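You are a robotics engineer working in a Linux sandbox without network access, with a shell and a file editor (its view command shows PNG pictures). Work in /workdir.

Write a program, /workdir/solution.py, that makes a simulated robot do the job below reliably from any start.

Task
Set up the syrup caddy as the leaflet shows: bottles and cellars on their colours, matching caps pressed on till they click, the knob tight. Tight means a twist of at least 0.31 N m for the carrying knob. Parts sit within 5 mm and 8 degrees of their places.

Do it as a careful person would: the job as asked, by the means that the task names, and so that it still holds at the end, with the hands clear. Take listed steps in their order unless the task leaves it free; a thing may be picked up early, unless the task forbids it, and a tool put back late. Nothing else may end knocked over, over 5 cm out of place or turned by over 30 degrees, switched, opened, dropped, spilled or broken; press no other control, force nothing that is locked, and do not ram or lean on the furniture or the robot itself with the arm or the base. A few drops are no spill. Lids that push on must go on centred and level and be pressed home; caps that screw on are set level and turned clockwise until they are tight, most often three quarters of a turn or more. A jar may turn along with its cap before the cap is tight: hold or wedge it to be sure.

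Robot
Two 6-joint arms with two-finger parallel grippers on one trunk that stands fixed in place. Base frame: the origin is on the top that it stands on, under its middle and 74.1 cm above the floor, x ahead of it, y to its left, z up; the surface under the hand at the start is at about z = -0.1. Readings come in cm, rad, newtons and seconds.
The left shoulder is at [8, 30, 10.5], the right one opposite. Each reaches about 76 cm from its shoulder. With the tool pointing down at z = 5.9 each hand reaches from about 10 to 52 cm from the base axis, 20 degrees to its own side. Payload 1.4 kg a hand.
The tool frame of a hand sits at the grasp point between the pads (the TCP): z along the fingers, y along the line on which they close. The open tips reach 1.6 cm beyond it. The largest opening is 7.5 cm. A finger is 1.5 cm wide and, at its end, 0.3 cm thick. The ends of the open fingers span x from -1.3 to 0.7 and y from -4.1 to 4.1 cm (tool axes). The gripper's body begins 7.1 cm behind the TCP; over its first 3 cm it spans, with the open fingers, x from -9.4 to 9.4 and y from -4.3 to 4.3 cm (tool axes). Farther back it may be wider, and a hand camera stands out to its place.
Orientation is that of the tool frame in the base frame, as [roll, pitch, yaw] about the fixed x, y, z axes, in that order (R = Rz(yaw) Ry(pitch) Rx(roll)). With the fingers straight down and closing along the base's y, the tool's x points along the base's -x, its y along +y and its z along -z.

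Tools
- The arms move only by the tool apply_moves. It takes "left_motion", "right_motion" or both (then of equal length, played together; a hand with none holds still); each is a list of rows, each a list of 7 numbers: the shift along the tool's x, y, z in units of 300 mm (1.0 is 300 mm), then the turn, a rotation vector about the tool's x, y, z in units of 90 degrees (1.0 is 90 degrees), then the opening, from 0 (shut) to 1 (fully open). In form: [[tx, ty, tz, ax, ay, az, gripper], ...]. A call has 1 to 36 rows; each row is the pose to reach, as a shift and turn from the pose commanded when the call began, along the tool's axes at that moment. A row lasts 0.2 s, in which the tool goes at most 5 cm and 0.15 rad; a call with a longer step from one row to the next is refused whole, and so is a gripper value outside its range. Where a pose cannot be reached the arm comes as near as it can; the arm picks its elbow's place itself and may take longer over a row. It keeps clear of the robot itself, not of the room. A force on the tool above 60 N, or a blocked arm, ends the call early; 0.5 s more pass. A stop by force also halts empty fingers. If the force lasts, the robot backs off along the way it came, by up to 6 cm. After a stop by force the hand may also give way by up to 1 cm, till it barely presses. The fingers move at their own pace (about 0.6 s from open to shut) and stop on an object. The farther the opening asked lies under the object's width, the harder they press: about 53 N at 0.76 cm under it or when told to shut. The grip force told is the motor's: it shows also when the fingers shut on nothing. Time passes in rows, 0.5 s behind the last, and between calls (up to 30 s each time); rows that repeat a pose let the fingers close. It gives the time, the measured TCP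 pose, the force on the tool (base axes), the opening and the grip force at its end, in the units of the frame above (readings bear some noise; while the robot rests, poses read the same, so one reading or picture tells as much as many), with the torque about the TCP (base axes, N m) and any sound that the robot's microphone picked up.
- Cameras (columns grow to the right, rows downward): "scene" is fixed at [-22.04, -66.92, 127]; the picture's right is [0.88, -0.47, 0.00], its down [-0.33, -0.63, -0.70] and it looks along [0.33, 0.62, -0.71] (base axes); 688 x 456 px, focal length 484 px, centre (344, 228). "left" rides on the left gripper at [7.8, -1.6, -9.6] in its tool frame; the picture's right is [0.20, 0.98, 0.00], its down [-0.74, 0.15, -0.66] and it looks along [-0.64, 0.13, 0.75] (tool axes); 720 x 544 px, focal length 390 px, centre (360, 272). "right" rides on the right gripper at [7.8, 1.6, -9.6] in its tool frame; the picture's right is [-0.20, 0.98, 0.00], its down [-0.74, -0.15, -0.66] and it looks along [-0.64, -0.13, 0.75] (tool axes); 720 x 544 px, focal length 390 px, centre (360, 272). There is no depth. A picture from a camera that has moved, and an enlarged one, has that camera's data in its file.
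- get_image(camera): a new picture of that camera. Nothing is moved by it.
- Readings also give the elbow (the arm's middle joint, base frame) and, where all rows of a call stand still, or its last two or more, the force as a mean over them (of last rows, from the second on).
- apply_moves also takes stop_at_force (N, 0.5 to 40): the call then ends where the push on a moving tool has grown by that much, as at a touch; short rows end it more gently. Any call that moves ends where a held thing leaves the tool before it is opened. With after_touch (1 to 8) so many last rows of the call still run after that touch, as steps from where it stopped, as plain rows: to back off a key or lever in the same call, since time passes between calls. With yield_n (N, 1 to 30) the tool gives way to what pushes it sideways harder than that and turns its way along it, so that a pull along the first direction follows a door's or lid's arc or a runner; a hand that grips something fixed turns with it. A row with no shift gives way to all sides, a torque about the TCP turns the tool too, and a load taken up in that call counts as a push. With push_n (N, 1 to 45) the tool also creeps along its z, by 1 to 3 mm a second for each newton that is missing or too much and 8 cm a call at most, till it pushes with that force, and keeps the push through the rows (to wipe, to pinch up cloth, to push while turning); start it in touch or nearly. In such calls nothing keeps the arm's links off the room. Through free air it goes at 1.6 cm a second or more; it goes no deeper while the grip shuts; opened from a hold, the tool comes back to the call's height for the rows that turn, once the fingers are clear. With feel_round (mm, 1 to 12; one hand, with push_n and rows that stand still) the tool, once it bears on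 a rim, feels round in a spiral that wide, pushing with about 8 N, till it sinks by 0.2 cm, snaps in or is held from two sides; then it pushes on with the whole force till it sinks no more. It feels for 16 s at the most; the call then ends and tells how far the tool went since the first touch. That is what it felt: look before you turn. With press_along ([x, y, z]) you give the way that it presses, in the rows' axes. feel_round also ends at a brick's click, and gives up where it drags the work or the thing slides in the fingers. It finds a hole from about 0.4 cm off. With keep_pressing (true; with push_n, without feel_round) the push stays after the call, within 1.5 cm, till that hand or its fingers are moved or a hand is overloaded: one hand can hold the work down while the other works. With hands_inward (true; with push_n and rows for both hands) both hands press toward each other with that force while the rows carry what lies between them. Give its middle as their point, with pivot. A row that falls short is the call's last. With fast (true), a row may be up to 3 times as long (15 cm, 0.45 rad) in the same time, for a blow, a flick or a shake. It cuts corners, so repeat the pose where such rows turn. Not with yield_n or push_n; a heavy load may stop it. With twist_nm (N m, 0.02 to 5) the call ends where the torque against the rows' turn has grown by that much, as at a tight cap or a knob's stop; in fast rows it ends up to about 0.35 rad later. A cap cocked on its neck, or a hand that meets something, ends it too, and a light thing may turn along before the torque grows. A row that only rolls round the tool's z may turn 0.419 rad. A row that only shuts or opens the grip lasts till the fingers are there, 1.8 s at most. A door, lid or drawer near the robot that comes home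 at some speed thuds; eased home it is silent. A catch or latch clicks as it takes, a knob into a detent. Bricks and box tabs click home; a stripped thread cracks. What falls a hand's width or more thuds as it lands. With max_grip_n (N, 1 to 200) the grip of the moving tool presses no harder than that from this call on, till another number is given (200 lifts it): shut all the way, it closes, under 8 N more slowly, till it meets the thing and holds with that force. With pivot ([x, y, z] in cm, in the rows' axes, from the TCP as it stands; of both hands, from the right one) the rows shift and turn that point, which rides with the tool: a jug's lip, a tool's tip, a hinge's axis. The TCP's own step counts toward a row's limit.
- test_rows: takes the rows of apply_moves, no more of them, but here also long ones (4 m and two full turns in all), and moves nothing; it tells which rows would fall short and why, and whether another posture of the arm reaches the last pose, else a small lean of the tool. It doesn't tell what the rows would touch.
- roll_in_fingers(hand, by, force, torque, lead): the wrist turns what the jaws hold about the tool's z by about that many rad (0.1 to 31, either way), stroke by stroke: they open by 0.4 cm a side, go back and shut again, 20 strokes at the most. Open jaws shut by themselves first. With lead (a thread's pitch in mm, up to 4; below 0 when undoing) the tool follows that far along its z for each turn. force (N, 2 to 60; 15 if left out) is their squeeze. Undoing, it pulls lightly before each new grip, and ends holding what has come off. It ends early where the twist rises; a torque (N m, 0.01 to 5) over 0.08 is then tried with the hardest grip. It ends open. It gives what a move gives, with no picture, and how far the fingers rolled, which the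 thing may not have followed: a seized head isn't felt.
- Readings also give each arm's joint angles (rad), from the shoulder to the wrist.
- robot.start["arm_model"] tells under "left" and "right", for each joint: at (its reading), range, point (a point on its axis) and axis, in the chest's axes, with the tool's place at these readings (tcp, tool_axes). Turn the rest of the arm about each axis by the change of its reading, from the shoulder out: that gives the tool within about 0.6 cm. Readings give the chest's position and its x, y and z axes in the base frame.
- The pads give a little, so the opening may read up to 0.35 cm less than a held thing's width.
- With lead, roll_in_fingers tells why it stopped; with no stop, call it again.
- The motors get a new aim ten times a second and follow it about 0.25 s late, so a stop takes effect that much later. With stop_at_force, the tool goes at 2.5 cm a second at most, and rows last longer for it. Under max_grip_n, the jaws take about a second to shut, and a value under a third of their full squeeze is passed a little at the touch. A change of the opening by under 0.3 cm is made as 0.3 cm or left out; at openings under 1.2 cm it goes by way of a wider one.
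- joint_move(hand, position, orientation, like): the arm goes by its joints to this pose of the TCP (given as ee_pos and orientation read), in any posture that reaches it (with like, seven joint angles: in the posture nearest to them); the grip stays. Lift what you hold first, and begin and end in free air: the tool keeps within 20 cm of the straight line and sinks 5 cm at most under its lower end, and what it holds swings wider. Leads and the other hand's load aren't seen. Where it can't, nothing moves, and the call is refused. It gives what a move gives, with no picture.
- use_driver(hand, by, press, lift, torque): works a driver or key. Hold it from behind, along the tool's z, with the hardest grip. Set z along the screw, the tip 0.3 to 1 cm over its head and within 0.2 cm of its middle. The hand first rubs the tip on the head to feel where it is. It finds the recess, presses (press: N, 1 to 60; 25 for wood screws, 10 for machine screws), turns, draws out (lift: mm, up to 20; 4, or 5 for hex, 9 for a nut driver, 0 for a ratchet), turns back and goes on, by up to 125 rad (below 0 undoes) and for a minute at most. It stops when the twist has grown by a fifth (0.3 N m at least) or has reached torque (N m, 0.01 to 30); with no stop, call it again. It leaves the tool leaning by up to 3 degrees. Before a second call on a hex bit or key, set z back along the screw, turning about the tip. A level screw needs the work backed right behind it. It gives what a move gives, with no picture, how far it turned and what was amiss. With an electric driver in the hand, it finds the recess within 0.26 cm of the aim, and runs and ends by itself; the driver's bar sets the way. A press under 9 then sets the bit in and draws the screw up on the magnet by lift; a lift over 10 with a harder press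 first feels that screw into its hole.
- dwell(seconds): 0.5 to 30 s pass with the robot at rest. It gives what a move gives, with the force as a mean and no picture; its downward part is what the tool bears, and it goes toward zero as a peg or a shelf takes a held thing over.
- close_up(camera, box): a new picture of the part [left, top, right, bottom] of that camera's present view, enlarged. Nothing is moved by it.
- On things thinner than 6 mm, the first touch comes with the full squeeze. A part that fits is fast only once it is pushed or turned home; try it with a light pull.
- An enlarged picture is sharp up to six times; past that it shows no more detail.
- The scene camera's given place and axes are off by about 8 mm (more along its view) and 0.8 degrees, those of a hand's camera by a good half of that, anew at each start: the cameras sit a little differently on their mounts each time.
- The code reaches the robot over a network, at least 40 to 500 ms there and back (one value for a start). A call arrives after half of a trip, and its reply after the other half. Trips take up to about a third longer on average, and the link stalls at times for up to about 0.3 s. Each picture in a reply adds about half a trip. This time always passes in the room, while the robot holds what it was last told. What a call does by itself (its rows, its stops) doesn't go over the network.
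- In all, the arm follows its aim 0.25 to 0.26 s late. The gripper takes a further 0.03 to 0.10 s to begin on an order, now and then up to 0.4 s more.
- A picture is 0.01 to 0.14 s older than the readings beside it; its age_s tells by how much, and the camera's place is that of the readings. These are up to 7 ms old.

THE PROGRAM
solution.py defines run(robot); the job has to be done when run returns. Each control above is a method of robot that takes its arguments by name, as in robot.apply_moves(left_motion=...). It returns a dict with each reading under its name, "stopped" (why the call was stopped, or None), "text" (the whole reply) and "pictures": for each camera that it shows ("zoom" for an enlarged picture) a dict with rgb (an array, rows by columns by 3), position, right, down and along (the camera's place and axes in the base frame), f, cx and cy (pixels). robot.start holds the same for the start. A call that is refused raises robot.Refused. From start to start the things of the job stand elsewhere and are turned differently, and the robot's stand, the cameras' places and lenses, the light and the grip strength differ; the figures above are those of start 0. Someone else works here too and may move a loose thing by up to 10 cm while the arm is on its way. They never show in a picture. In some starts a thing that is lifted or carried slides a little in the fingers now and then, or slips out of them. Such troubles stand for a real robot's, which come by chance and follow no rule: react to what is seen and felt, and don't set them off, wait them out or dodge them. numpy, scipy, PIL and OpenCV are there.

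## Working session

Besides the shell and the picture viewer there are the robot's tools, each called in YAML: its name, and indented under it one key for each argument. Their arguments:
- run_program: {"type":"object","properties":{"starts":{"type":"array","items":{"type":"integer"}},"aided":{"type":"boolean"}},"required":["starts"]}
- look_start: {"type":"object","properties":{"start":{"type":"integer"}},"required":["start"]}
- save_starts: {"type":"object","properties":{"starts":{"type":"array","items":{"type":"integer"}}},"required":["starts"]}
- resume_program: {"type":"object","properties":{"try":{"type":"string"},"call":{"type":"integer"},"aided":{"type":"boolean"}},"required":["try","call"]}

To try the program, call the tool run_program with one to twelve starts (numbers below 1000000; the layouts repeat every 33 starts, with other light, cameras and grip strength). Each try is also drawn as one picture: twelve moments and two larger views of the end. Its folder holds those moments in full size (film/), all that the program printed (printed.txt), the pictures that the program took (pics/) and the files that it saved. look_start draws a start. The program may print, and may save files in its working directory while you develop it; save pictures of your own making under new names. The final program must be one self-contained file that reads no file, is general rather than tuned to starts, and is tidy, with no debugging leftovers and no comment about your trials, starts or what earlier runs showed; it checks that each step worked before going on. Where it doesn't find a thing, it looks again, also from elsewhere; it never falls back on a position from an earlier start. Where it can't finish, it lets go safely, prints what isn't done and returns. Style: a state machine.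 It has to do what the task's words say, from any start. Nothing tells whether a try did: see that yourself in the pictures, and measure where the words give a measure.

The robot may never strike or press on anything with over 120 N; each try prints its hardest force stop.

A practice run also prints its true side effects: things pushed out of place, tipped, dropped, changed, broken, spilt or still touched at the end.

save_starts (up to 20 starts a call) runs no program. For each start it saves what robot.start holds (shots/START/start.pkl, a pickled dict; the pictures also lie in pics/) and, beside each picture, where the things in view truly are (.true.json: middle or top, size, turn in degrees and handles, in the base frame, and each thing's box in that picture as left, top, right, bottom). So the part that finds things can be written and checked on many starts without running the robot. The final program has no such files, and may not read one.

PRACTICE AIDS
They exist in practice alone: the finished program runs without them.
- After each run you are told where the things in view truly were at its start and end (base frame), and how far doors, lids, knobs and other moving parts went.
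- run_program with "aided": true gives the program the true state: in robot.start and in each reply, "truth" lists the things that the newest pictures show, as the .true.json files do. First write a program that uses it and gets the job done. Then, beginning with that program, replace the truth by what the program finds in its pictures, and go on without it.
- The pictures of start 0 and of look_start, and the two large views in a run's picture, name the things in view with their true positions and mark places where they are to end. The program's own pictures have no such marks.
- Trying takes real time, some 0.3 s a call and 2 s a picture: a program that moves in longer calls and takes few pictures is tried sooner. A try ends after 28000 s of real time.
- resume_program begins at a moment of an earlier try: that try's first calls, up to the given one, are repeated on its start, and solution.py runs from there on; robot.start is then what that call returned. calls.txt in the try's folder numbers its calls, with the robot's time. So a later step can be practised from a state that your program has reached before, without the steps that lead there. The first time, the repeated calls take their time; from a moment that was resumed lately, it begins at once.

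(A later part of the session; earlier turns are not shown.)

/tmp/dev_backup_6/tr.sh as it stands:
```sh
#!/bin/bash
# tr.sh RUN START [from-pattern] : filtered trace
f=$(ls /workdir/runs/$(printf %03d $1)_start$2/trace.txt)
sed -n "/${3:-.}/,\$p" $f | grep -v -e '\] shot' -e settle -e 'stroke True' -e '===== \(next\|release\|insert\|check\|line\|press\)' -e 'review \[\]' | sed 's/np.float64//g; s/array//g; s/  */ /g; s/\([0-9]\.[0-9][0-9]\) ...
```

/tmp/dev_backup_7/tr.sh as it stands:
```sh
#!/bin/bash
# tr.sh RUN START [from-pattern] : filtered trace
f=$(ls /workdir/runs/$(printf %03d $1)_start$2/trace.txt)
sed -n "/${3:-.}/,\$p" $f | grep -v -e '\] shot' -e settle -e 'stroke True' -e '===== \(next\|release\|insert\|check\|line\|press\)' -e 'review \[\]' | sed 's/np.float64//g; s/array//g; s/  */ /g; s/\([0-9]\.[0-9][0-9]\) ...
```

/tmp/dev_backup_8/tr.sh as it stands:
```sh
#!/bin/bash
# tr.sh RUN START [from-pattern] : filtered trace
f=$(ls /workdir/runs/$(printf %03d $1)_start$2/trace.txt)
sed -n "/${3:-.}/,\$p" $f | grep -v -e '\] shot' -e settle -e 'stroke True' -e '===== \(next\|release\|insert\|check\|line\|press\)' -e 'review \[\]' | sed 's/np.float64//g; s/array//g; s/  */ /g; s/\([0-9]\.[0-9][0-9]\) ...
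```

resume_program:
  try: "041_start150"
  call: 178
  aided: true

```text
start 150: the program ran to its end; ended at 470 s after 23 calls; force stops 0; side effects: none; picture: runs/044_start150/film.png
truly, at the start (base frame, cm): syrup caddy base middle [23.0, -23.2, 7.1], turned -113.0 degrees; maple syrup bottle middle [44.7, -10.9, 5.0], turned -103.0 degrees; cherry syrup bottle middle [47.9, 2.7, 5.0], turned -103.0 degrees; blueberry syrup bottle middle [46.3, -4.1, 5.0], turned -103.0 degrees; apple syrup bottle middle [40.9, 0.7, 5.0], turned -103.0 degrees; small salt cellar middle [29.5, 6.2, 3.9], turned 31.0 degrees; small pepper cellar middle [28.7, -3.3, 3.9], turned -136.0 degrees; guide plate middle [32.8, -50.7, 2.7], turned -104.0 degrees; short spacer middle [23.3, -42.6, 1.5], turned 11.0 degrees; long spacer middle [18.0, -56.3, 3.3], turned -151.0 degrees; hotcake sign middle [14.9, -50.9, 4.0], turned -104.0 degrees; yellow pour cap middle [36.2, 5.4, 1.9], turned -103.0 degrees; red pour cap middle [33.0, -8.2, 1.9], turned -103.0 degrees; blue pour cap middle [34.6, -1.4, 1.9], turned -103.0 degrees; green pour cap middle [39.5, -6.6, 1.9], turned -103.0 degrees; carrying knob middle [17.2, -40.8, 2.2], turned 138.0 degrees
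truly, at the end (base frame, cm): syrup caddy base middle [23.0, -23.2, 7.1], turned -113.0 degrees; maple syrup bottle middle [44.7, -10.9, 5.0], turned -103.0 degrees; cherry syrup bottle middle [47.9, 2.7, 5.0], turned -103.0 degrees; blueberry syrup bottle middle [46.3, -4.1, 5.0], turned -103.0 degrees; apple syrup bottle middle [40.9, 0.7, 5.0], turned -103.0 degrees; small salt cellar middle [18.3, -21.5, 4.7], turned -18.0 degrees; small pepper cellar middle [25.8, -24.3, 4.7], turned 104.0 degrees; guide plate middle [22.2, -22.9, 5.2], turned -110.0 degrees; long spacer middle [22.1, -22.9, 9.9], turned -60.0 degrees; hotcake sign middle [14.9, -50.9, 4.0], turned -104.0 degrees; yellow pour cap middle [36.2, 5.4, 1.9], turned -103.0 degrees; red pour cap middle [33.0, -8.2, 1.9], turned -103.0 degrees; blue pour cap middle [34.6, -1.4, 1.9], turned -103.0 degrees; green pour cap middle [39.5, -6.6, 1.9], turned -103.0 degrees; carrying knob middle [20.9, -48.5, 2.0], turned -154.0 degrees; red napkin middle [39.4, 25.4, 1.3], its own corners [[36.5, 29.1, -0.1], [30.6, 21.6, 1.2], [34.2, 11.9, 0.0], [52.5, 30.2, -0.1]], 37% lying open
```

```bash
cd /workdir/dev; ./tr.sh 44 150 | head -8;  ./tr.sh 41 140 | grep -n -e "=====" -e TROUBLE | sed -n 8,30p; python build.py dev "stop=green cap" resume 41:140 456
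```

```text
[178|425|1] ===== set_down long spacer
[178|425|1] landing 67 -0.36 -17.98 [ 18.09 -56.16 0.4 ]
[182|436|2] ===== pick long spacer
[182|436|2] grasp right rank 0 score -0.59 tilt 16 take -0.03 set -0.45 slide 0.0 False
[184|441|3] hover (115, 0.69) [ 0. 0.01 0.01 0. -0. -0. ]
[186|443|3] hover (115, 0.65) [ 0.01 0.02 -0. 0. -0. -0. ]
[189|449|3] gripped 2.52 2.60 30.50 [-0.03 0.03 -0.17]
[192|456|3] in hand (78, 0.79, ([-0.06, 0. , 0.01, 0.1 , 0.8 , -0. ])) (78, 0.79, ([-0.09, -0. , 0.03, -0. , 1.07, -0.01])) [ 22.3 -22.8 15.2 -61. 179. ]
91:[122|274|48] ===== pick white cellar
104:[140|301|51] ===== pick long spacer
117:[160|330|54] ===== pick knob
128:[179|361|56] ===== screw knob
143:[390|735|58] ===== tighten knob
154:[408|782|66] ===== pick green bottle
166:[428|814|69] ===== pick blue bottle
178:[448|852|74] ===== pick red bottle
184:[459|874|76] TROUBLE line_up row 3 steps farther than a row can; nothing moved [ 45.3 7.9 4.6 -148. 6. ]
185:[459|874|76] ===== recover red bottle
186:[460|876|76] ===== survey red bottle
190:[463|881|77] TROUBLE line_up something is in the left hand's way [ 47.9 6.1 3.7 -149. 6. ]
191:[463|881|77] ===== recover red bottle
192:[464|882|77] ===== survey red bottle
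198:[478|934|90] TROUBLE line_up something is in the left hand's way [ 47. 6.5 4.1 -149. 4. ]
199:[478|934|90] ===== recover red bottle
200:[479|934|90] ===== set_down red bottle
201:[483|944|91] ===== pick yellow bottle
206:[489|955|92] TROUBLE pick stopped in row 5 (left hand): the held thing left the tool; the commanded pose is now the measured one [ 43.8 27.1 0.1 -75. 0. ]
207:[489|955|93] ===== recover yellow bottle
208:[491|957|93] ===== survey yellow bottle
213:[499|977|96] ===== pick yellow bottle
225:[517|1012|102] ===== pick red bottle
try 041_start140 call 456
2444 lines
```

resume_program:
  try: "041_start140"
  call: 456
  aided: true

```text
start 140: the program ran to its end; ended at 995 s after 68 calls; force stops 0; side effects: none; picture: runs/045_start140/film.png
truly, at the start (base frame, cm): syrup caddy base middle [37.8, 9.6, 6.9], turned 20.0 degrees; maple syrup bottle middle [44.0, 26.9, 4.9], turned -82.0 degrees; cherry syrup bottle middle [42.0, 40.8, 4.9], turned -82.0 degrees; blueberry syrup bottle middle [44.6, 34.3, 4.9], turned 95.0 degrees; apple syrup bottle middle [36.3, 36.4, 4.9], turned -82.0 degrees; small salt cellar middle [23.6, 35.1, 3.8], turned -82.0 degrees; small pepper cellar middle [24.8, 27.2, 3.8], turned -82.0 degrees; guide plate middle [47.9, -15.0, 2.6], turned -82.0 degrees; short spacer middle [37.9, -15.6, 1.4], turned 48.0 degrees; hotcake sign middle [31.4, -21.9, 3.8], turned -82.0 degrees; yellow pour cap middle [30.1, 39.0, 1.7], turned -82.0 degrees; red pour cap middle [26.2, 22.1, 1.7], turned 107.0 degrees; blue pour cap middle [31.1, 32.1, 1.7], turned -82.0 degrees; green pour cap middle [32.8, 26.0, 1.7], turned 18.0 degrees; carrying knob middle [37.7, -23.0, 2.0], turned -82.0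 degrees; grey drying tray middle [34.1, 32.6, 0.2], turned -82.0 degrees
truly, at the end (base frame, cm): syrup caddy base middle [38.2, 9.2, 6.9], turned 19.0 degrees; maple syrup bottle middle [33.8, 3.7, 5.7], turned -172.0 degrees; cherry syrup bottle middle [45.0, 7.6, 5.7], turned -148.0 degrees; blueberry syrup bottle middle [31.9, 9.6, 5.7], turned -170.0 degrees; small salt cellar middle [39.5, 4.8, 4.6], turned -142.0 degrees; guide plate middle [38.4, 8.5, 5.1], turned -161.0 degrees; long spacer middle [38.4, 8.5, 9.7], turned -98.0 degrees; hotcake sign middle [31.4, -21.9, 3.8], turned -82.0 degrees; yellow pour cap middle [30.1, 39.0, 1.7], turned -82.0 degrees; red pour cap middle [26.2, 22.1, 1.7], turned 107.0 degrees; blue pour cap middle [31.1, 32.1, 1.7], turned -82.0 degrees; green pour cap middle [32.8, 26.0, 1.7], turned 18.0 degrees; carrying knob middle [38.4, 8.5, 14.7], turned -40.0 degrees; brown drying tray middle [41.2, -15.9, 0.5], turned -82.0 degrees; teal t-shirt middle [36.9, -42.0, 1.9], its own corners (two of the hem, then the upper outer ends) [[33.9, -37.3, 0.0], [37.5, -42.3, -0.1], [31.2, -46.1, -0.2], [47.6, -36.0, -0.2]], the middle of its top edge [41.0, -46.0, -0.1], 22% lying open; syrup caddy leaflet middle [61.4, 11.8, 13.0], turned -82.0 degrees
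line_up: the red bottle cannot reach its seat as it is held
pick: stopped in row 5 (left hand): the held thing left the tool; the commanded pose is now the measured one
```

```bash
cd /workdir/dev; ls -d ../runs/041* ../runs/037* | sed 's/.*start//' | awk '{printf "%d(%d) ", $1, $1%33}'; python build.py dev; du -sh ../runs; df -h /workdir | tail -1
```

```text
100(1) 102(3) 103(4) 105(6) 106(7) 108(9) 111(12) 113(14) 114(15) 116(17) 117(18) 118(19) 132(0) 133(1) 134(2) 137(5) 140(8) 142(10) 143(11) 145(13) 147(15) 148(16) 150(18) 151(19) 2443 lines
20G	../runs
/dev/vda        252G   22G   60G  27% /
```

run_program:
  starts: [168,169,171,172,174,177,179,182,183,175,170,184]
  aided: true

```text
start 168: the program ran to its end; ended at 443 s after 178 calls; force stops 0; side effects: none; picture: runs/046_start168/film.png
truly, at the start (base frame, cm): syrup caddy base middle [32.2, -0.9, 6.4], turned 86.0 degrees; maple syrup bottle middle [44.1, 14.4, 4.3], turned -98.0 degrees; cherry syrup bottle middle [46.0, 28.3, 4.3], turned -98.0 degrees; blueberry syrup bottle middle [45.1, 21.3, 4.3], turned -98.0 degrees; apple syrup bottle middle [39.3, 25.6, 4.3], turned -98.0 degrees; small salt cellar middle [26.7, 27.8, 3.2], turned -98.0 degrees; small pepper cellar middle [25.8, 15.0, 3.2], turned -165.0 degrees; guide plate middle [36.5, -26.9, 2.0], turned -98.0 degrees; short spacer middle [18.4, -22.7, 0.8], turned 68.0 degrees; long spacer middle [24.1, -17.2, 2.6], turned 112.0 degrees; hotcake sign middle [18.8, -29.0, 3.3], turned -98.0 degrees; yellow pour cap middle [34.1, 29.8, 1.2], turned -98.0 degrees; red pour cap middle [24.6, 21.5, 1.2], turned -71.0 degrees; blue pour cap middle [33.2, 22.9, 1.2], turned -98.0 degrees; green pour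 cap middle [38.6, 18.1, 1.2], turned -98.0 degrees; carrying knob middle [23.1, -29.8, 1.5], turned -88.0 degrees
truly, at the end (base frame, cm): syrup caddy base middle [32.2, -0.9, 6.4], turned 86.0 degrees; maple syrup bottle middle [44.1, 14.4, 4.3], turned -98.0 degrees; cherry syrup bottle middle [46.0, 28.3, 4.3], turned -98.0 degrees; blueberry syrup bottle middle [45.1, 21.3, 4.3], turned -98.0 degrees; apple syrup bottle middle [39.3, 25.6, 4.3], turned -98.0 degrees; small salt cellar middle [26.7, 27.8, 3.2], turned -98.0 degrees; small pepper cellar middle [25.8, 15.0, 3.2], turned -165.0 degrees; guide plate middle [36.5, -26.9, 2.0], turned -98.0 degrees; short spacer middle [33.2, -1.0, 1.6], turned -10.0 degrees; hotcake sign middle [18.8, -29.0, 3.3], turned -98.0 degrees; yellow pour cap middle [34.1, 29.8, 1.2], turned -98.0 degrees; red pour cap middle [24.6, 21.5, 1.2], turned -71.0 degrees; blue pour cap middle [33.2, 22.9, 1.2], turned -98.0 degrees; green pour cap middle [38.6, 18.1, 1.2], turned -98.0 degrees; carrying knob middle [23.1, -29.8, 1.5], turned -88.0 degrees; teal t-shirt middle [18.4, -49.8, 1.3], its own corners (two of the hem, then the upper outer ends) [[16.8, -44.5, -0.6], [19.0, -50.3, -0.7], [11.9, -52.2, -0.8], [30.4, -47.0, -0.7]], the middle of its top edge [21.3, -54.8, -0.7], 22% lying open
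pick: things are not where they were
pick: things are not where they were
pick: things are not where they were
pick: things are not where they were
pick: things are not where they were
pick: things are not where they were
pick: things are not where they were
pick: things are not where they were
pick: things are not where they were
Not done: the guide plate is not in its place.
Not done: the black cellar is not in its place.
Not done: the white cellar is not in its place.
Not done: the long spacer is not in its place.
Not done: the knob is not in its place.
Not done: the green bottle is not in its place.
Not done: the blue bottle is not in its place.
Not done: the red bottle is not in its place.
Not done: the yellow bottle is not in its place.
Not done: the green cap is not in its place.
Not done: the blue cap is not in its place.
Not done: the red cap is not in its place.
Not done: the yellow cap is not in its place.
Not done: the sign is not in its place.

start 169: the program ran to its end; ended at 1334 s after 682 calls; force stops 0; side effects: none; picture: runs/046_start169/film.png
truly, at the start (base frame, cm): syrup caddy base middle [26.3, -12.2, 7.1], turned -176.0 degrees; maple syrup bottle middle [39.9, 9.4, 5.0], turned -82.0 degrees; cherry syrup bottle middle [39.7, 22.6, 5.0], turned -79.0 degrees; blueberry syrup bottle middle [38.9, 16.3, 5.0], turned -82.0 degrees; apple syrup bottle middle [32.2, 18.9, 5.0], turned -82.0 degrees; small salt cellar middle [20.7, 20.9, 3.9], turned 113.0 degrees; small pepper cellar middle [22.5, 8.7, 3.9], turned -63.0 degrees; guide plate middle [43.4, -32.5, 2.7], turned -82.0 degrees; long spacer middle [33.6, -29.6, 3.3], turned -102.0 degrees; hotcake sign middle [26.9, -39.4, 4.0], turned -82.0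 degrees; yellow pour cap middle [26.1, 21.6, 1.9], turned -82.0 degrees; red pour cap middle [28.0, 7.7, 1.9], turned -82.0 degrees; blue pour cap middle [27.0, 14.7, 1.9], turned -82.0 degrees; green pour cap middle [33.5, 11.5, 1.9], turned -82.0 degrees; carrying knob middle [30.8, -40.5, 2.2], turned -3.0 degrees; brown drying tray middle [36.7, -33.5, 0.6], turned -82.0 degrees
truly, at the end (base frame, cm): syrup caddy base middle [25.9, -11.9, 7.1], turned -177.0 degrees; maple syrup bottle middle [31.6, -7.7, 5.8], turned -94.0 degrees; cherry syrup bottle middle [19.6, -8.5, 5.8], turned -113.0 degrees; blueberry syrup bottle middle [32.1, -13.9, 5.8], turned -30.0 degrees; small salt cellar middle [25.6, -6.9, 4.7], turned 48.0 degrees; small pepper cellar middle [26.1, -15.2, 4.7], turned -45.0 degrees; guide plate middle [25.8, -11.1, 5.2], turned 3.0 degrees; long spacer middle [25.8, -11.1, 9.8], turned -85.0 degrees; hotcake sign middle [26.3, -18.8, 4.8], turned 4.0 degrees; yellow pour cap middle [31.6, -7.7, 11.1], turned -35.0 degrees; red pour cap middle [19.6, -8.5, 11.1], turned -27.0 degrees; blue pour cap middle [32.1, -13.9, 11.1], turned -162.0 degrees; green pour cap middle [20.0, -14.4, 11.1], turned -102.0 degrees; carrying knob middle [25.8, -11.0, 14.8], turned 42.0 degrees; red napkin middle [20.9, 41.1, 1.2], its own corners [[16.9, 43.4, -0.1], [14.2, 34.3, 1.1], [21.0, 26.6, 0.0], [31.3, 50.4, -0.1]], 37% lying open; teal t-shirt middle [32.2, -59.5, 2.0], its own corners (two of the hem, then the upper outer ends) [[29.2, -54.8, 0.1], [32.8, -59.8, 0.0], [26.5, -63.6, -0.1], [43.0, -53.6, 0.0]], the middle of its top edge [36.3, -63.5, 0.0], 22% lying open
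pick: stopped in row 6 (right hand): the held thing left the tool; the commanded pose is now the measured one
The knob is tight: 0.50 N m.
The caddy is set up.

start 171: the program ran to its end; ended at 1288 s after 690 calls; force stops 0; side effects: none; picture: runs/046_start171/film.png
truly, at the start (base frame, cm): syrup caddy base middle [38.7, 6.4, 7.1], turned 86.0 degrees; maple syrup bottle middle [41.4, 25.7, 5.1], turned -81.0 degrees; cherry syrup bottle middle [39.3, 39.6, 5.1], turned -81.0 degrees; blueberry syrup bottle middle [40.3, 32.7, 5.1], turned -81.0 degrees; apple syrup bottle middle [33.6, 35.1, 5.1], turned -81.0 degrees; small salt cellar middle [20.3, 30.4, 4.0], turned 95.0 degrees; small pepper cellar middle [23.6, 24.6, 4.0], turned 13.0 degrees; guide plate middle [51.5, -24.0, 2.7], turned 105.0 degrees; short spacer middle [38.1, -13.5, 1.6], turned 23.0 degrees; long spacer middle [31.5, -21.9, 3.3], turned 77.0 degrees; hotcake sign middle [28.2, -23.1, 4.0], turned -83.0 degrees; yellow pour cap middle [27.4, 37.7, 1.9], turned -81.0 degrees; red pour cap middle [29.6, 23.9, 1.9], turned -81.0 degrees; blue pour cap middle [22.4, 36.5, 1.9], turned -80.0 degrees; green pour cap middle [35.0, 27.8, 1.9], turned -81.0 degrees; carrying knob middle [33.4, -26.8, 2.2], turned 87.0 degrees
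truly, at the end (base frame, cm): syrup caddy base middle [38.7, 6.3, 7.1], turned 83.0 degrees; maple syrup bottle middle [41.7, 0.0, 5.9], turned -118.0 degrees; cherry syrup bottle middle [43.2, 11.5, 5.9], turned -4.0 degrees; apple syrup bottle middle [37.1, 12.5, 5.9], turned 91.0 degrees; small salt cellar middle [43.3, 5.6, 4.8], turned 73.0 degrees; small pepper cellar middle [35.4, 6.8, 4.8], turned -122.0 degrees; guide plate middle [39.5, 6.2, 5.3], turned 83.0 degrees; long spacer middle [39.4, 6.2, 9.9], turned 176.0 degrees; hotcake sign middle [31.9, 7.2, 4.8], turned 83.0 degrees; yellow pour cap middle [41.7, 0.0, 11.1], turned 166.0 degrees; red pour cap middle [43.2, 11.5, 11.1], turned -54.0 degrees; blue pour cap middle [35.6, 0.7, 11.1], turned -134.0 degrees; green pour cap middle [37.1, 12.5, 11.1], turned -143.0 degrees; carrying knob middle [39.5, 6.2, 14.9], turned 148.0 degrees; teal t-shirt middle [33.1, -43.4, 2.0], its own corners (two of the hem, then the upper outer ends) [[30.2, -38.6, 0.2], [33.8, -43.7, 0.0], [27.4, -47.3, 0.0], [44.0, -37.7, 0.0]], the middle of its top edge [37.2, -47.5, 0.0], 22% lying open; red napkin middle [23.7, 57.4, 1.3], its own corners [[19.7, 59.8, -0.1], [16.8, 50.8, 1.2], [23.6, 42.9, 0.0], [34.3, 66.5, -0.1]], 37% lying open
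The knob is tight: 0.52 N m.
pick: things are not where they were
The caddy is set up.

start 172: the program ran to its end; ended at 1202 s after 651 calls; force stops 0; side effects: none; picture: runs/046_start172/film.png
truly, at the start (base frame, cm): syrup caddy base middle [20.7, -12.0, 6.6], turned -162.0 degrees; maple syrup bottle middle [38.8, 8.2, 4.6], turned -85.0 degrees; cherry syrup bottle middle [39.1, 23.9, 4.6], turned -129.0 degrees; blueberry syrup bottle middle [38.2, 15.2, 4.6], turned -85.0 degrees; apple syrup bottle middle [31.6, 18.1, 4.6], turned -85.0 degrees; small salt cellar middle [18.9, 17.5, 3.5], turned -85.0 degrees; small pepper cellar middle [19.6, 9.6, 3.5], turned -85.0 degrees; guide plate middle [40.2, -33.8, 2.3], turned -85.0 degrees; long spacer middle [29.7, -34.0, 2.8], turned -165.0 degrees; hotcake sign middle [23.4, -39.8, 3.5], turned -85.0 degrees; yellow pour cap middle [25.4, 19.4, 1.4], turned 1.0 degrees; red pour cap middle [26.8, 7.2, 1.4], turned -85.0 degrees; blue pour cap middle [26.2, 14.1, 1.4], turned -85.0 degrees; green pour cap middle [32.5, 10.7, 1.4], turned -85.0 degrees; carrying knob middle [29.5, -41.3, 1.7], turned -85.0 degrees; brown drying tray middle [33.4, -34.4, 0.2], turned -85.0 degrees
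truly, at the end (base frame, cm): syrup caddy base middle [20.6, -11.9, 6.6], turned -163.0 degrees; maple syrup bottle middle [25.2, -6.5, 5.4], turned 96.0 degrees; cherry syrup bottle middle [13.7, -9.9, 5.4], turned 168.0 degrees; blueberry syrup bottle middle [26.9, -12.4, 5.4], turned -65.0 degrees; small salt cellar middle [19.1, -7.4, 4.3], turned -127.0 degrees; small pepper cellar middle [21.7, -15.1, 4.3], turned -59.0 degrees; guide plate middle [20.4, -11.1, 4.8], turned 17.0 degrees; long spacer middle [20.4, -11.1, 9.4], turned -139.0 degrees; yellow pour cap middle [25.2, -6.5, 10.6], turned 100.0 degrees; red pour cap middle [13.7, -9.9, 10.6], turned -16.0 degrees; blue pour cap middle [26.9, -12.4, 10.6], turned -25.0 degrees; carrying knob middle [20.4, -11.1, 14.4], turned 7.0 degrees; red napkin middle [21.5, 40.9, 0.8], its own corners [[17.5, 43.4, -0.6], [14.4, 34.4, 0.7], [20.8, 26.4, -0.5], [32.3, 49.6, -0.6]], 37% lying open; teal t-shirt middle [27.6, -60.2, 1.6], its own corners (two of the hem, then the upper outer ends) [[24.9, -55.4, -0.3], [28.3, -60.5, -0.5], [21.8, -64.0, -0.5], [38.7, -54.8, -0.5]], the middle of its top edge [31.5, -64.4, -0.4], 22% lying open; brown drying tray middle [33.4, -34.4, 0.2], turned -85.0 degrees; grey drying tray middle [29.2, 14.4, -0.1], turned -85.0 degrees
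The knob is tight: 0.51 N m.
The caddy is set up.

start 174: the program ran to its end; ended at 1420 s after 645 calls; force stops 0; side effects: none; picture: runs/046_start174/film.png
truly, at the start (base frame, cm): syrup caddy base middle [29.5, 5.3, 6.3], turned -85.0 degrees; maple syrup bottle middle [44.5, 23.5, 4.2], turned -85.0 degrees; cherry syrup bottle middle [43.4, 37.5, 4.2], turned -85.0 degrees; blueberry syrup bottle middle [46.2, 31.5, 4.2], turned 9.0 degrees; apple syrup bottle middle [37.0, 38.0, 4.2], turned -79.0 degrees; small salt cellar middle [23.1, 37.7, 3.1], turned 117.0 degrees; small pepper cellar middle [30.1, 30.2, 3.1], turned -98.0 degrees; guide plate middle [45.7, -18.5, 1.9], turned -85.0 degrees; short spacer middle [26.6, -13.8, 0.7], turned -143.0 degrees; long spacer middle [34.4, -19.5, 2.5], turned -85.0 degrees; hotcake sign middle [28.8, -24.4, 3.2], turned -85.0 degrees; yellow pour cap middle [31.4, 36.5, 1.1], turned -85.0 degrees; red pour cap middle [32.5, 22.5, 1.1], turned -85.0 degrees; blue pour cap middle [24.5, 19.7, 1.1], turned 74.0 degrees; green pour cap middle [38.3, 26.0, 1.1], turned -85.0 degrees; carrying knob middle [35.6, -24.6, 1.4], turned 144.0 degrees
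truly, at the end (base frame, cm): syrup caddy base middle [29.6, 5.3, 6.3], turned -85.0 degrees; maple syrup bottle middle [25.0, 10.8, 5.0], turned -118.0 degrees; cherry syrup bottle middle [26.4, -1.0, 5.0], turned 167.0 degrees; blueberry syrup bottle middle [31.2, 11.5, 5.0], turned 119.0 degrees; apple syrup bottle middle [32.2, -0.3, 5.0], turned -109.0 degrees; small salt cellar middle [24.7, 4.9, 3.9], turned -55.0 degrees; small pepper cellar middle [32.6, 5.6, 3.9], turned -64.0 degrees; guide plate middle [28.7, 5.2, 4.4], turned -85.0 degrees; long spacer middle [28.7, 5.3, 9.1], turned -81.0 degrees; hotcake sign middle [36.5, 5.9, 4.0], turned -85.0 degrees; yellow pour cap middle [25.0, 10.8, 10.3], turned -155.0 degrees; red pour cap middle [26.4, -1.0, 10.3], turned 144.0 degrees; blue pour cap middle [31.2, 11.4, 10.3], turned 108.0 degrees; green pour cap middle [32.2, -0.3, 10.3], turned -102.0 degrees; carrying knob middle [28.8, 5.2, 14.1], turned -151.0 degrees; teal t-shirt middle [33.0, -44.8, 1.2], its own corners (two of the hem, then the upper outer ends) [[30.2, -40.0, -0.7], [33.6, -45.2, -0.8], [27.1, -48.6, -0.9], [44.1, -39.5, -0.8]], the middle of its top edge [36.8, -49.1, -0.8], 22% lying open
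The knob is tight: 0.52 N m.
The caddy is set up.

start 177: the program ran to its end; ended at 1563 s after 695 calls; force stops 0; side effects: none; picture: runs/046_start177/film.png
truly, at the start (base frame, cm): syrup caddy base middle [30.6, 4.5, 7.2], turned -90.0 degrees; maple syrup bottle middle [48.2, 21.4, 5.1], turned -92.0 degrees; cherry syrup bottle middle [48.7, 35.4, 5.1], turned -92.0 degrees; blueberry syrup bottle middle [48.5, 28.4, 5.1], turned -92.0 degrees; apple syrup bottle middle [28.0, 24.8, 5.1], turned -137.0 degrees; small salt cellar middle [31.0, 31.1, 4.0], turned -76.0 degrees; small pepper cellar middle [28.5, 37.7, 4.0], turned 67.0 degrees; guide plate middle [44.6, -20.5, 2.8], turned -92.0 degrees; short spacer middle [28.9, -14.1, 1.6], turned -176.0 degrees; long spacer middle [26.6, -18.3, 3.4], turned -17.0 degrees; hotcake sign middle [27.2, -24.5, 4.1], turned -92.0 degrees; yellow pour cap middle [36.7, 35.8, 2.0], turned -92.0 degrees; red pour cap middle [34.9, 22.6, 2.0], turned 39.0 degrees; blue pour cap middle [36.5, 28.8, 2.0], turned -92.0 degrees; green pour cap middle [42.3, 24.6, 2.0], turned -92.0 degrees; carrying knob middle [33.1, -26.7, 2.3], turned -92.0 degrees
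truly, at the end (base frame, cm): syrup caddy base middle [30.7, 4.5, 7.2], turned -90.0 degrees; maple syrup bottle middle [26.7, 10.5, 5.9], turned 103.0 degrees; cherry syrup bottle middle [26.7, -1.3, 5.9], turned 177.0 degrees; blueberry syrup bottle middle [32.8, 10.5, 5.9], turned 168.0 degrees; apple syrup bottle middle [32.7, -1.4, 5.9], turned -153.0 degrees; small salt cellar middle [25.8, 4.5, 4.8], turned 125.0 degrees; small pepper cellar middle [33.8, 4.4, 4.8], turned 90.0 degrees; guide plate middle [29.8, 4.5, 5.3], turned -91.0 degrees; long spacer middle [29.9, 4.4, 10.0], turned -41.0 degrees; hotcake sign middle [37.3, 4.4, 4.9], turned -90.0 degrees; yellow pour cap middle [26.7, 10.5, 11.2], turned -165.0 degrees; red pour cap middle [26.7, -1.3, 11.2], turned -15.0 degrees; blue pour cap middle [32.8, 10.5, 11.2], turned -55.0 degrees; green pour cap middle [32.7, -1.4, 11.2], turned -138.0 degrees; carrying knob middle [29.8, 4.5, 15.0], turned -34.0 degrees; teal t-shirt middle [29.0, -45.2, 2.1], its own corners (two of the hem, then the upper outer ends) [[26.8, -40.1, 0.2], [29.6, -45.6, 0.1], [22.7, -48.3, 0.0], [40.6, -41.2, 0.1]], the middle of its top edge [32.3, -49.9, 0.1], 22% lying open
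pick: stopped in row 5 (right hand): the held thing left the tool; the commanded pose is now the measured one
The knob is tight: 0.50 N m.
pick: stopped in row 5 (left hand): the held thing left the tool; the commanded pose is now the measured one
The caddy is set up.

start 179: the program ran to its end; ended at 1306 s after 683 calls; force stops 0; side effects: none; picture: runs/046_start179/film.png
truly, at the start (base frame, cm): syrup caddy base middle [41.4, -1.1, 6.3], turned 97.0 degrees; maple syrup bottle middle [47.8, 16.2, 4.3], turned -94.0 degrees; cherry syrup bottle middle [48.8, 30.2, 4.3], turned -94.0 degrees; blueberry syrup bottle middle [48.3, 23.2, 4.3], turned -94.0 degrees; apple syrup bottle middle [42.2, 27.1, 4.3], turned -94.0 degrees; small salt cellar middle [30.8, 27.4, 3.2], turned -161.0 degrees; small pepper cellar middle [30.9, 22.2, 3.2], turned 80.0 degrees; guide plate middle [42.8, -25.5, 2.0], turned -94.0 degrees; short spacer middle [28.9, -18.1, 0.8], turned 35.0 degrees; long spacer middle [31.5, -24.8, 2.5], turned -94.0 degrees; hotcake sign middle [25.2, -28.8, 3.2], turned -94.0 degrees; yellow pour cap middle [36.8, 31.0, 1.1], turned -94.0 degrees; red pour cap middle [31.6, 15.4, 1.1], turned -92.0 degrees; blue pour cap middle [36.3, 24.0, 1.1], turned -94.0 degrees; green pour cap middle [42.0, 19.6, 1.1], turned -94.0 degrees; carrying knob middle [29.5, -34.3, 1.4], turned 140.0 degrees
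truly, at the end (base frame, cm): syrup caddy base middle [40.5, -1.3, 6.3], turned 85.0 degrees; maple syrup bottle middle [43.7, -7.5, 5.1], turned -55.0 degrees; cherry syrup bottle middle [45.1, 4.4, 5.1], turned 178.0 degrees; blueberry syrup bottle middle [37.7, -6.8, 5.1], turned 110.0 degrees; apple syrup bottle middle [38.8, 5.1, 5.1], turned -138.0 degrees; small salt cellar middle [45.4, -1.8, 4.0], turned 84.0 degrees; small pepper cellar middle [37.5, -0.9, 4.0], turned -30.0 degrees; guide plate middle [41.3, -1.3, 4.4], turned -97.0 degrees; long spacer middle [41.4, -1.3, 9.1], turned -100.0 degrees; hotcake sign middle [33.7, -0.8, 4.0], turned -95.0 degrees; yellow pour cap middle [43.7, -7.5, 10.3], turned -100.0 degrees; red pour cap middle [45.1, 4.4, 10.3], turned -53.0 degrees; blue pour cap middle [37.7, -6.8, 10.3], turned 177.0 degrees; green pour cap middle [38.8, 5.1, 10.3], turned -153.0 degrees; carrying knob middle [41.3, -1.3, 14.1], turned -168.0 degrees; teal t-shirt middle [26.3, -49.6, 1.2], its own corners (two of the hem, then the upper outer ends) [[24.3, -44.4, -0.6], [26.8, -50.1, -0.8], [19.9, -52.5, -0.8], [38.0, -46.0, -0.8]], the middle of its top edge [29.5, -54.4, -0.8], 22% lying open
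The knob is tight: 0.54 N m.
The caddy is set up.

start 182: the program ran to its end; ended at 1300 s after 683 calls; force stops 0; side effects: none; picture: runs/046_start182/film.png
truly, at the start (base frame, cm): syrup caddy base middle [29.4, 4.0, 6.6], turned -105.0 degrees; maple syrup bottle middle [41.7, 21.1, 4.5], turned -91.0 degrees; cherry syrup bottle middle [42.0, 35.1, 4.5], turned -91.0 degrees; blueberry syrup bottle middle [41.8, 28.1, 4.5], turned -91.0 degrees; apple syrup bottle middle [35.6, 31.7, 4.5], turned -91.0 degrees; small salt cellar middle [24.7, 36.0, 3.4], turned 34.0 degrees; small pepper cellar middle [29.0, 19.4, 3.4], turned 118.0 degrees; guide plate middle [39.5, -26.7, 2.2], turned 1.0 degrees; long spacer middle [20.0, -15.6, 2.8], turned 43.0 degrees; hotcake sign middle [20.6, -26.9, 3.5], turned -89.0 degrees; yellow pour cap middle [30.0, 35.4, 1.4], turned -91.0 degrees; red pour cap middle [21.7, 30.1, 1.4], turned -149.0 degrees; blue pour cap middle [27.5, 26.4, 1.4], turned -3.0 degrees; green pour cap middle [35.8, 19.7, 1.4], turned -171.0 degrees; carrying knob middle [26.6, -28.8, 1.7], turned -89.0 degrees; grey drying tray middle [32.9, 28.3, -0.1], turned -91.0 degrees
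truly, at the end (base frame, cm): syrup caddy base middle [29.4, 4.0, 6.6], turned -105.0 degrees; maple syrup bottle middle [27.1, 10.9, 5.3], turned -137.0 degrees; cherry syrup bottle middle [24.0, -0.9, 5.3], turned 167.0 degrees; blueberry syrup bottle middle [33.3, 9.0, 5.3], turned 66.0 degrees; apple syrup bottle middle [29.8, -2.3, 5.3], turned -143.0 degrees; small salt cellar middle [24.7, 5.4, 4.2], turned -146.0 degrees; small pepper cellar middle [32.3, 3.0, 4.2], turned 170.0 degrees; guide plate middle [28.6, 4.2, 4.7], turned 74.0 degrees; long spacer middle [28.6, 4.2, 9.3], turned 103.0 degrees; hotcake sign middle [36.3, 2.2, 4.3], turned -105.0 degrees; yellow pour cap middle [27.1, 10.9, 10.6], turned 141.0 degrees; red pour cap middle [24.0, -0.9, 10.6], turned 35.0 degrees; blue pour cap middle [33.3, 9.0, 10.6], turned 18.0 degrees; green pour cap middle [29.8, -2.3, 10.6], turned -134.0 degrees; carrying knob middle [28.6, 4.2, 14.3], turned -3.0 degrees; teal t-shirt middle [23.1, -45.7, 1.5], its own corners (two of the hem, then the upper outer ends) [[20.9, -40.6, -0.4], [23.7, -46.1, -0.5], [16.9, -48.8, -0.6], [34.7, -41.6, -0.5]], the middle of its top edge [26.5, -50.3, -0.5], 22% lying open
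The knob is tight: 0.57 N m.
The caddy is set up.

start 183: the program ran to its end; ended at 1403 s after 648 calls; force stops 0; side effects: none; picture: runs/046_start183/film.png
truly, at the start (base frame, cm): syrup caddy base middle [23.0, -23.2, 7.1], turned -113.0 degrees; maple syrup bottle middle [44.7, -10.9, 5.0], turned -103.0 degrees; cherry syrup bottle middle [47.9, 2.7, 5.0], turned -103.0 degrees; blueberry syrup bottle middle [46.3, -4.1, 5.0], turned -103.0 degrees; apple syrup bottle middle [40.9, 0.7, 5.0], turned -103.0 degrees; small salt cellar middle [29.5, 6.2, 3.9], turned 31.0 degrees; small pepper cellar middle [28.7, -3.3, 3.9], turned -136.0 degrees; guide plate middle [32.8, -50.7, 2.7], turned -104.0 degrees; short spacer middle [23.3, -42.6, 1.5], turned 11.0 degrees; long spacer middle [18.0, -56.3, 3.3], turned -151.0 degrees; hotcake sign middle [14.9, -50.9, 4.0], turned -104.0 degrees; yellow pour cap middle [36.2, 5.4, 1.9], turned -103.0 degrees; red pour cap middle [33.0, -8.2, 1.9], turned -103.0 degrees; blue pour cap middle [34.6, -1.4, 1.9], turned -103.0 degrees; green pour cap middle [39.5, -6.6, 1.9], turned -103.0 degrees; carrying knob middle [17.2, -40.8, 2.2], turned 138.0 degrees
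truly, at the end (base frame, cm): syrup caddy base middle [23.2, -23.5, 7.1], turned -114.0 degrees; maple syrup bottle middle [22.0, -16.3, 5.8], turned -128.0 degrees; cherry syrup bottle middle [17.4, -27.5, 5.8], turned -152.0 degrees; blueberry syrup bottle middle [27.6, -19.1, 5.8], turned -129.0 degrees; apple syrup bottle middle [22.6, -29.9, 5.8], turned 106.0 degrees; small salt cellar middle [18.9, -21.6, 4.7], turned -18.0 degrees; small pepper cellar middle [26.1, -24.7, 4.7], turned 102.0 degrees; guide plate middle [22.5, -23.2, 5.2], turned -114.0 degrees; long spacer middle [22.5, -23.2, 9.9], turned -71.0 degrees; hotcake sign middle [29.5, -26.3, 4.8], turned 66.0 degrees; yellow pour cap middle [22.0, -16.3, 11.1], turned -90.0 degrees; red pour cap middle [17.4, -27.5, 11.1], turned -82.0 degrees; green pour cap middle [22.6, -29.9, 11.1], turned 180.0 degrees; carrying knob middle [22.5, -23.1, 14.9], turned -123.0 degrees; brown drying tray middle [26.2, -49.1, 0.6], turned -104.0 degrees; red napkin middle [39.4, 25.4, 1.3], its own corners [[36.5, 29.1, -0.1], [30.6, 21.6, 1.2], [34.2, 11.9, 0.0], [52.5, 30.2, -0.1]], 37% lying open
The knob is tight: 0.52 N m.
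line_up: the right arm fell short
The caddy is set up.

start 175: the program ran to its end; ended at 1333 s after 664 calls; force stops 0; side effects: none; picture: runs/046_start175/film.png
truly, at the start (base frame, cm): syrup caddy base middle [26.3, 2.9, 6.3], turned -171.0 degrees; maple syrup bottle middle [42.8, 20.4, 4.3], turned -88.0 degrees; cherry syrup bottle middle [42.2, 34.4, 4.3], turned -88.0 degrees; blueberry syrup bottle middle [42.5, 27.4, 4.3], turned -88.0 degrees; apple syrup bottle middle [36.1, 30.7, 4.3], turned -88.0 degrees; small salt cellar middle [23.3, 30.7, 3.2], turned -88.0 degrees; small pepper cellar middle [22.8, 25.2, 3.2], turned 131.0 degrees; guide plate middle [43.0, -19.6, 2.0], turned -89.0 degrees; short spacer middle [25.1, -18.5, 0.8], turned 11.0 degrees; long spacer middle [26.9, -14.0, 2.5], turned -5.0 degrees; hotcake sign middle [25.8, -24.6, 3.2], turned -89.0 degrees; yellow pour cap middle [30.2, 34.0, 1.1], turned -88.0 degrees; red pour cap middle [30.8, 20.0, 1.1], turned -88.0 degrees; blue pour cap middle [29.9, 27.8, 1.1], turned -86.0 degrees; green pour cap middle [36.8, 18.2, 1.1], turned -70.0 degrees; carrying knob middle [31.9, -26.4, 1.4], turned -89.0 degrees
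truly, at the end (base frame, cm): syrup caddy base middle [26.3, 2.8, 6.3], turned -171.0 degrees; maple syrup bottle middle [31.6, 7.6, 5.1], turned -25.0 degrees; cherry syrup bottle middle [19.9, 5.7, 5.1], turned -131.0 degrees; blueberry syrup bottle middle [32.5, 1.6, 5.1], turned 7.0 degrees; apple syrup bottle middle [20.8, -0.1, 5.1], turned 154.0 degrees; small salt cellar middle [25.6, 7.8, 4.0], turned 176.0 degrees; small pepper cellar middle [26.8, -0.2, 4.0], turned 141.0 degrees; guide plate middle [26.2, 3.7, 4.5], turned 9.0 degrees; long spacer middle [26.2, 3.7, 9.1], turned -29.0 degrees; hotcake sign middle [27.3, -3.9, 4.0], turned -171.0 degrees; yellow pour cap middle [31.6, 7.6, 10.3], turned 47.0 degrees; red pour cap middle [19.9, 5.7, 10.3], turned 55.0 degrees; blue pour cap middle [32.5, 1.6, 10.3], turned -129.0 degrees; green pour cap middle [20.8, -0.1, 10.3], turned -175.0 degrees; carrying knob middle [26.2, 3.6, 14.1], turned -24.0 degrees; teal t-shirt middle [30.6, -46.9, 1.3], its own corners (two of the hem, then the upper outer ends) [[28.0, -42.0, -0.6], [31.3, -47.3, -0.7], [24.7, -50.6, -0.8], [41.8, -41.8, -0.8]], the middle of its top edge [34.4, -51.2, -0.7], 22% lying open
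The knob is tight: 0.55 N m.
pick: things are not where they were
The caddy is set up.

start 170: the program ran to its end; ended at 1563 s after 671 calls; force stops 0; side effects: none; picture: runs/046_start170/film.png
truly, at the start (base frame, cm): syrup caddy base middle [21.0, 12.6, 6.5], turned -173.0 degrees; maple syrup bottle middle [35.8, 31.8, 4.4], turned -76.0 degrees; cherry syrup bottle middle [32.3, 45.4, 4.4], turned -76.0 degrees; blueberry syrup bottle middle [34.0, 38.6, 4.4], turned -76.0 degrees; apple syrup bottle middle [27.1, 40.4, 4.4], turned -76.0 degrees; small salt cellar middle [14.3, 34.2, 3.3], turned 89.0 degrees; small pepper cellar middle [22.7, 29.7, 3.3], turned 41.0 degrees; guide plate middle [39.7, -4.3, 2.1], turned -79.0 degrees; short spacer middle [26.9, -6.9, 0.9], turned 54.0 degrees; long spacer middle [29.8, -12.5, 2.7], turned -159.0 degrees; hotcake sign middle [28.3, -19.2, 3.4], turned -76.0 degrees; yellow pour cap middle [18.5, 44.1, 1.3], turned 134.0 degrees; blue pour cap middle [12.3, 42.4, 1.3], turned -101.0 degrees; green pour cap middle [19.7, 37.0, 1.3], turned -54.0 degrees; carrying knob middle [34.1, -21.5, 1.6], turned 26.0 degrees; red napkin middle [13.4, 61.2, 0.7], its own corners [[9.1, 63.0, -0.7], [7.4, 53.7, 0.6], [15.1, 46.8, -0.6], [22.6, 71.6, -0.7]], 37% lying open
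truly, at the end (base frame, cm): syrup caddy base middle [21.1, 12.6, 6.5], turned -173.0 degrees; maple syrup bottle middle [26.7, 16.8, 5.2], turned -26.0 degrees; cherry syrup bottle middle [14.5, 16.1, 5.2], turned -119.0 degrees; blueberry syrup bottle middle [27.1, 10.8, 5.2], turned -167.0 degrees; apple syrup bottle middle [15.2, 10.0, 5.2], turned 147.0 degrees; small salt cellar middle [20.6, 17.4, 4.1], turned 95.0 degrees; small pepper cellar middle [21.2, 9.5, 4.1], turned -20.0 degrees; guide plate middle [21.0, 13.4, 4.6], turned 5.0 degrees; long spacer middle [20.9, 13.4, 9.3], turned -158.0 degrees; hotcake sign middle [22.0, 5.8, 4.2], turned 8.0 degrees; yellow pour cap middle [26.7, 16.8, 10.5], turned 137.0 degrees; red pour cap middle [14.5, 16.1, 10.5], turned 133.0 degrees; blue pour cap middle [27.1, 10.8, 10.5], turned -136.0 degrees; green pour cap middle [15.2, 10.0, 10.5], turned 137.0 degrees; carrying knob middle [21.0, 13.4, 14.3], turned 94.0 degrees; teal t-shirt middle [35.9, -37.5, 1.4], its own corners (two of the hem, then the upper outer ends) [[32.4, -33.2, -0.5], [36.6, -37.7, -0.6], [30.7, -42.2, -0.7], [46.0, -30.4, -0.6]], the middle of its top edge [40.4, -41.0, -0.6], 22% lying open
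The knob is tight: 0.53 N m.
pick: things are not where they were
The caddy is set up.

start 184: the program ran to its end; ended at 1467 s after 696 calls; force stops 0; side effects: none; picture: runs/046_start184/film.png
truly, at the start (base frame, cm): syrup caddy base middle [36.6, -2.2, 6.4], turned 178.0 degrees; maple syrup bottle middle [48.3, 14.2, 4.3], turned -96.0 degrees; cherry syrup bottle middle [49.8, 28.2, 4.3], turned -96.0 degrees; blueberry syrup bottle middle [49.1, 21.2, 4.3], turned -96.0 degrees; apple syrup bottle middle [43.2, 25.3, 4.3], turned -96.0 degrees; small salt cellar middle [30.0, 24.6, 3.2], turned 92.0 degrees; small pepper cellar middle [28.6, 15.5, 3.2], turned 29.0 degrees; guide plate middle [41.7, -27.3, 2.0], turned -96.0 degrees; short spacer middle [30.2, -22.3, 0.8], turned -110.0 degrees; long spacer middle [24.6, -22.7, 2.6], turned 112.0 degrees; hotcake sign middle [24.0, -29.9, 3.3], turned -96.0 degrees; yellow pour cap middle [36.4, 30.6, 1.2], turned 165.0 degrees; red pour cap middle [39.4, 13.0, 1.2], turned 79.0 degrees; blue pour cap middle [37.1, 22.5, 1.2], turned -96.0 degrees; green pour cap middle [42.7, 17.9, 1.2], turned -96.0 degrees; carrying knob middle [27.7, -33.4, 1.5], turned 173.0 degrees
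truly, at the end (base frame, cm): syrup caddy base middle [36.6, -2.3, 6.4], turned 178.0 degrees; maple syrup bottle middle [42.5, 1.5, 5.1], turned -98.0 degrees; cherry syrup bottle middle [30.9, 1.8, 5.1], turned -113.0 degrees; blueberry syrup bottle middle [42.5, -4.8, 5.1], turned -91.0 degrees; apple syrup bottle middle [30.5, -4.0, 5.1], turned 141.0 degrees; small salt cellar middle [36.8, 2.7, 4.0], turned 22.0 degrees; small pepper cellar middle [36.3, -5.5, 4.0], turned 42.0 degrees; guide plate middle [36.6, -1.4, 4.5], turned -3.0 degrees; long spacer middle [36.6, -1.5, 9.1], turned 65.0 degrees; hotcake sign middle [36.3, -9.2, 4.1], turned 179.0 degrees; yellow pour cap middle [42.5, 1.5, 10.4], turned -132.0 degrees; red pour cap middle [30.9, 1.8, 10.4], turned 122.0 degrees; blue pour cap middle [42.5, -4.8, 10.4], turned -120.0 degrees; green pour cap middle [30.5, -4.0, 10.4], turned 171.0 degrees; carrying knob middle [36.6, -1.5, 14.1], turned -110.0 degrees; teal t-shirt middle [24.3, -50.8, 1.3], its own corners (two of the hem, then the upper outer ends) [[22.5, -45.5, -0.6], [24.9, -51.2, -0.7], [17.8, -53.4, -0.8], [36.2, -47.6, -0.7]], the middle of its top edge [27.3, -55.7, -0.7], 22% lying open
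The knob is tight: 0.54 N m.
pick: the fingers did not get the blue bottle
insert: the sign does not go in
The caddy is set up.
```

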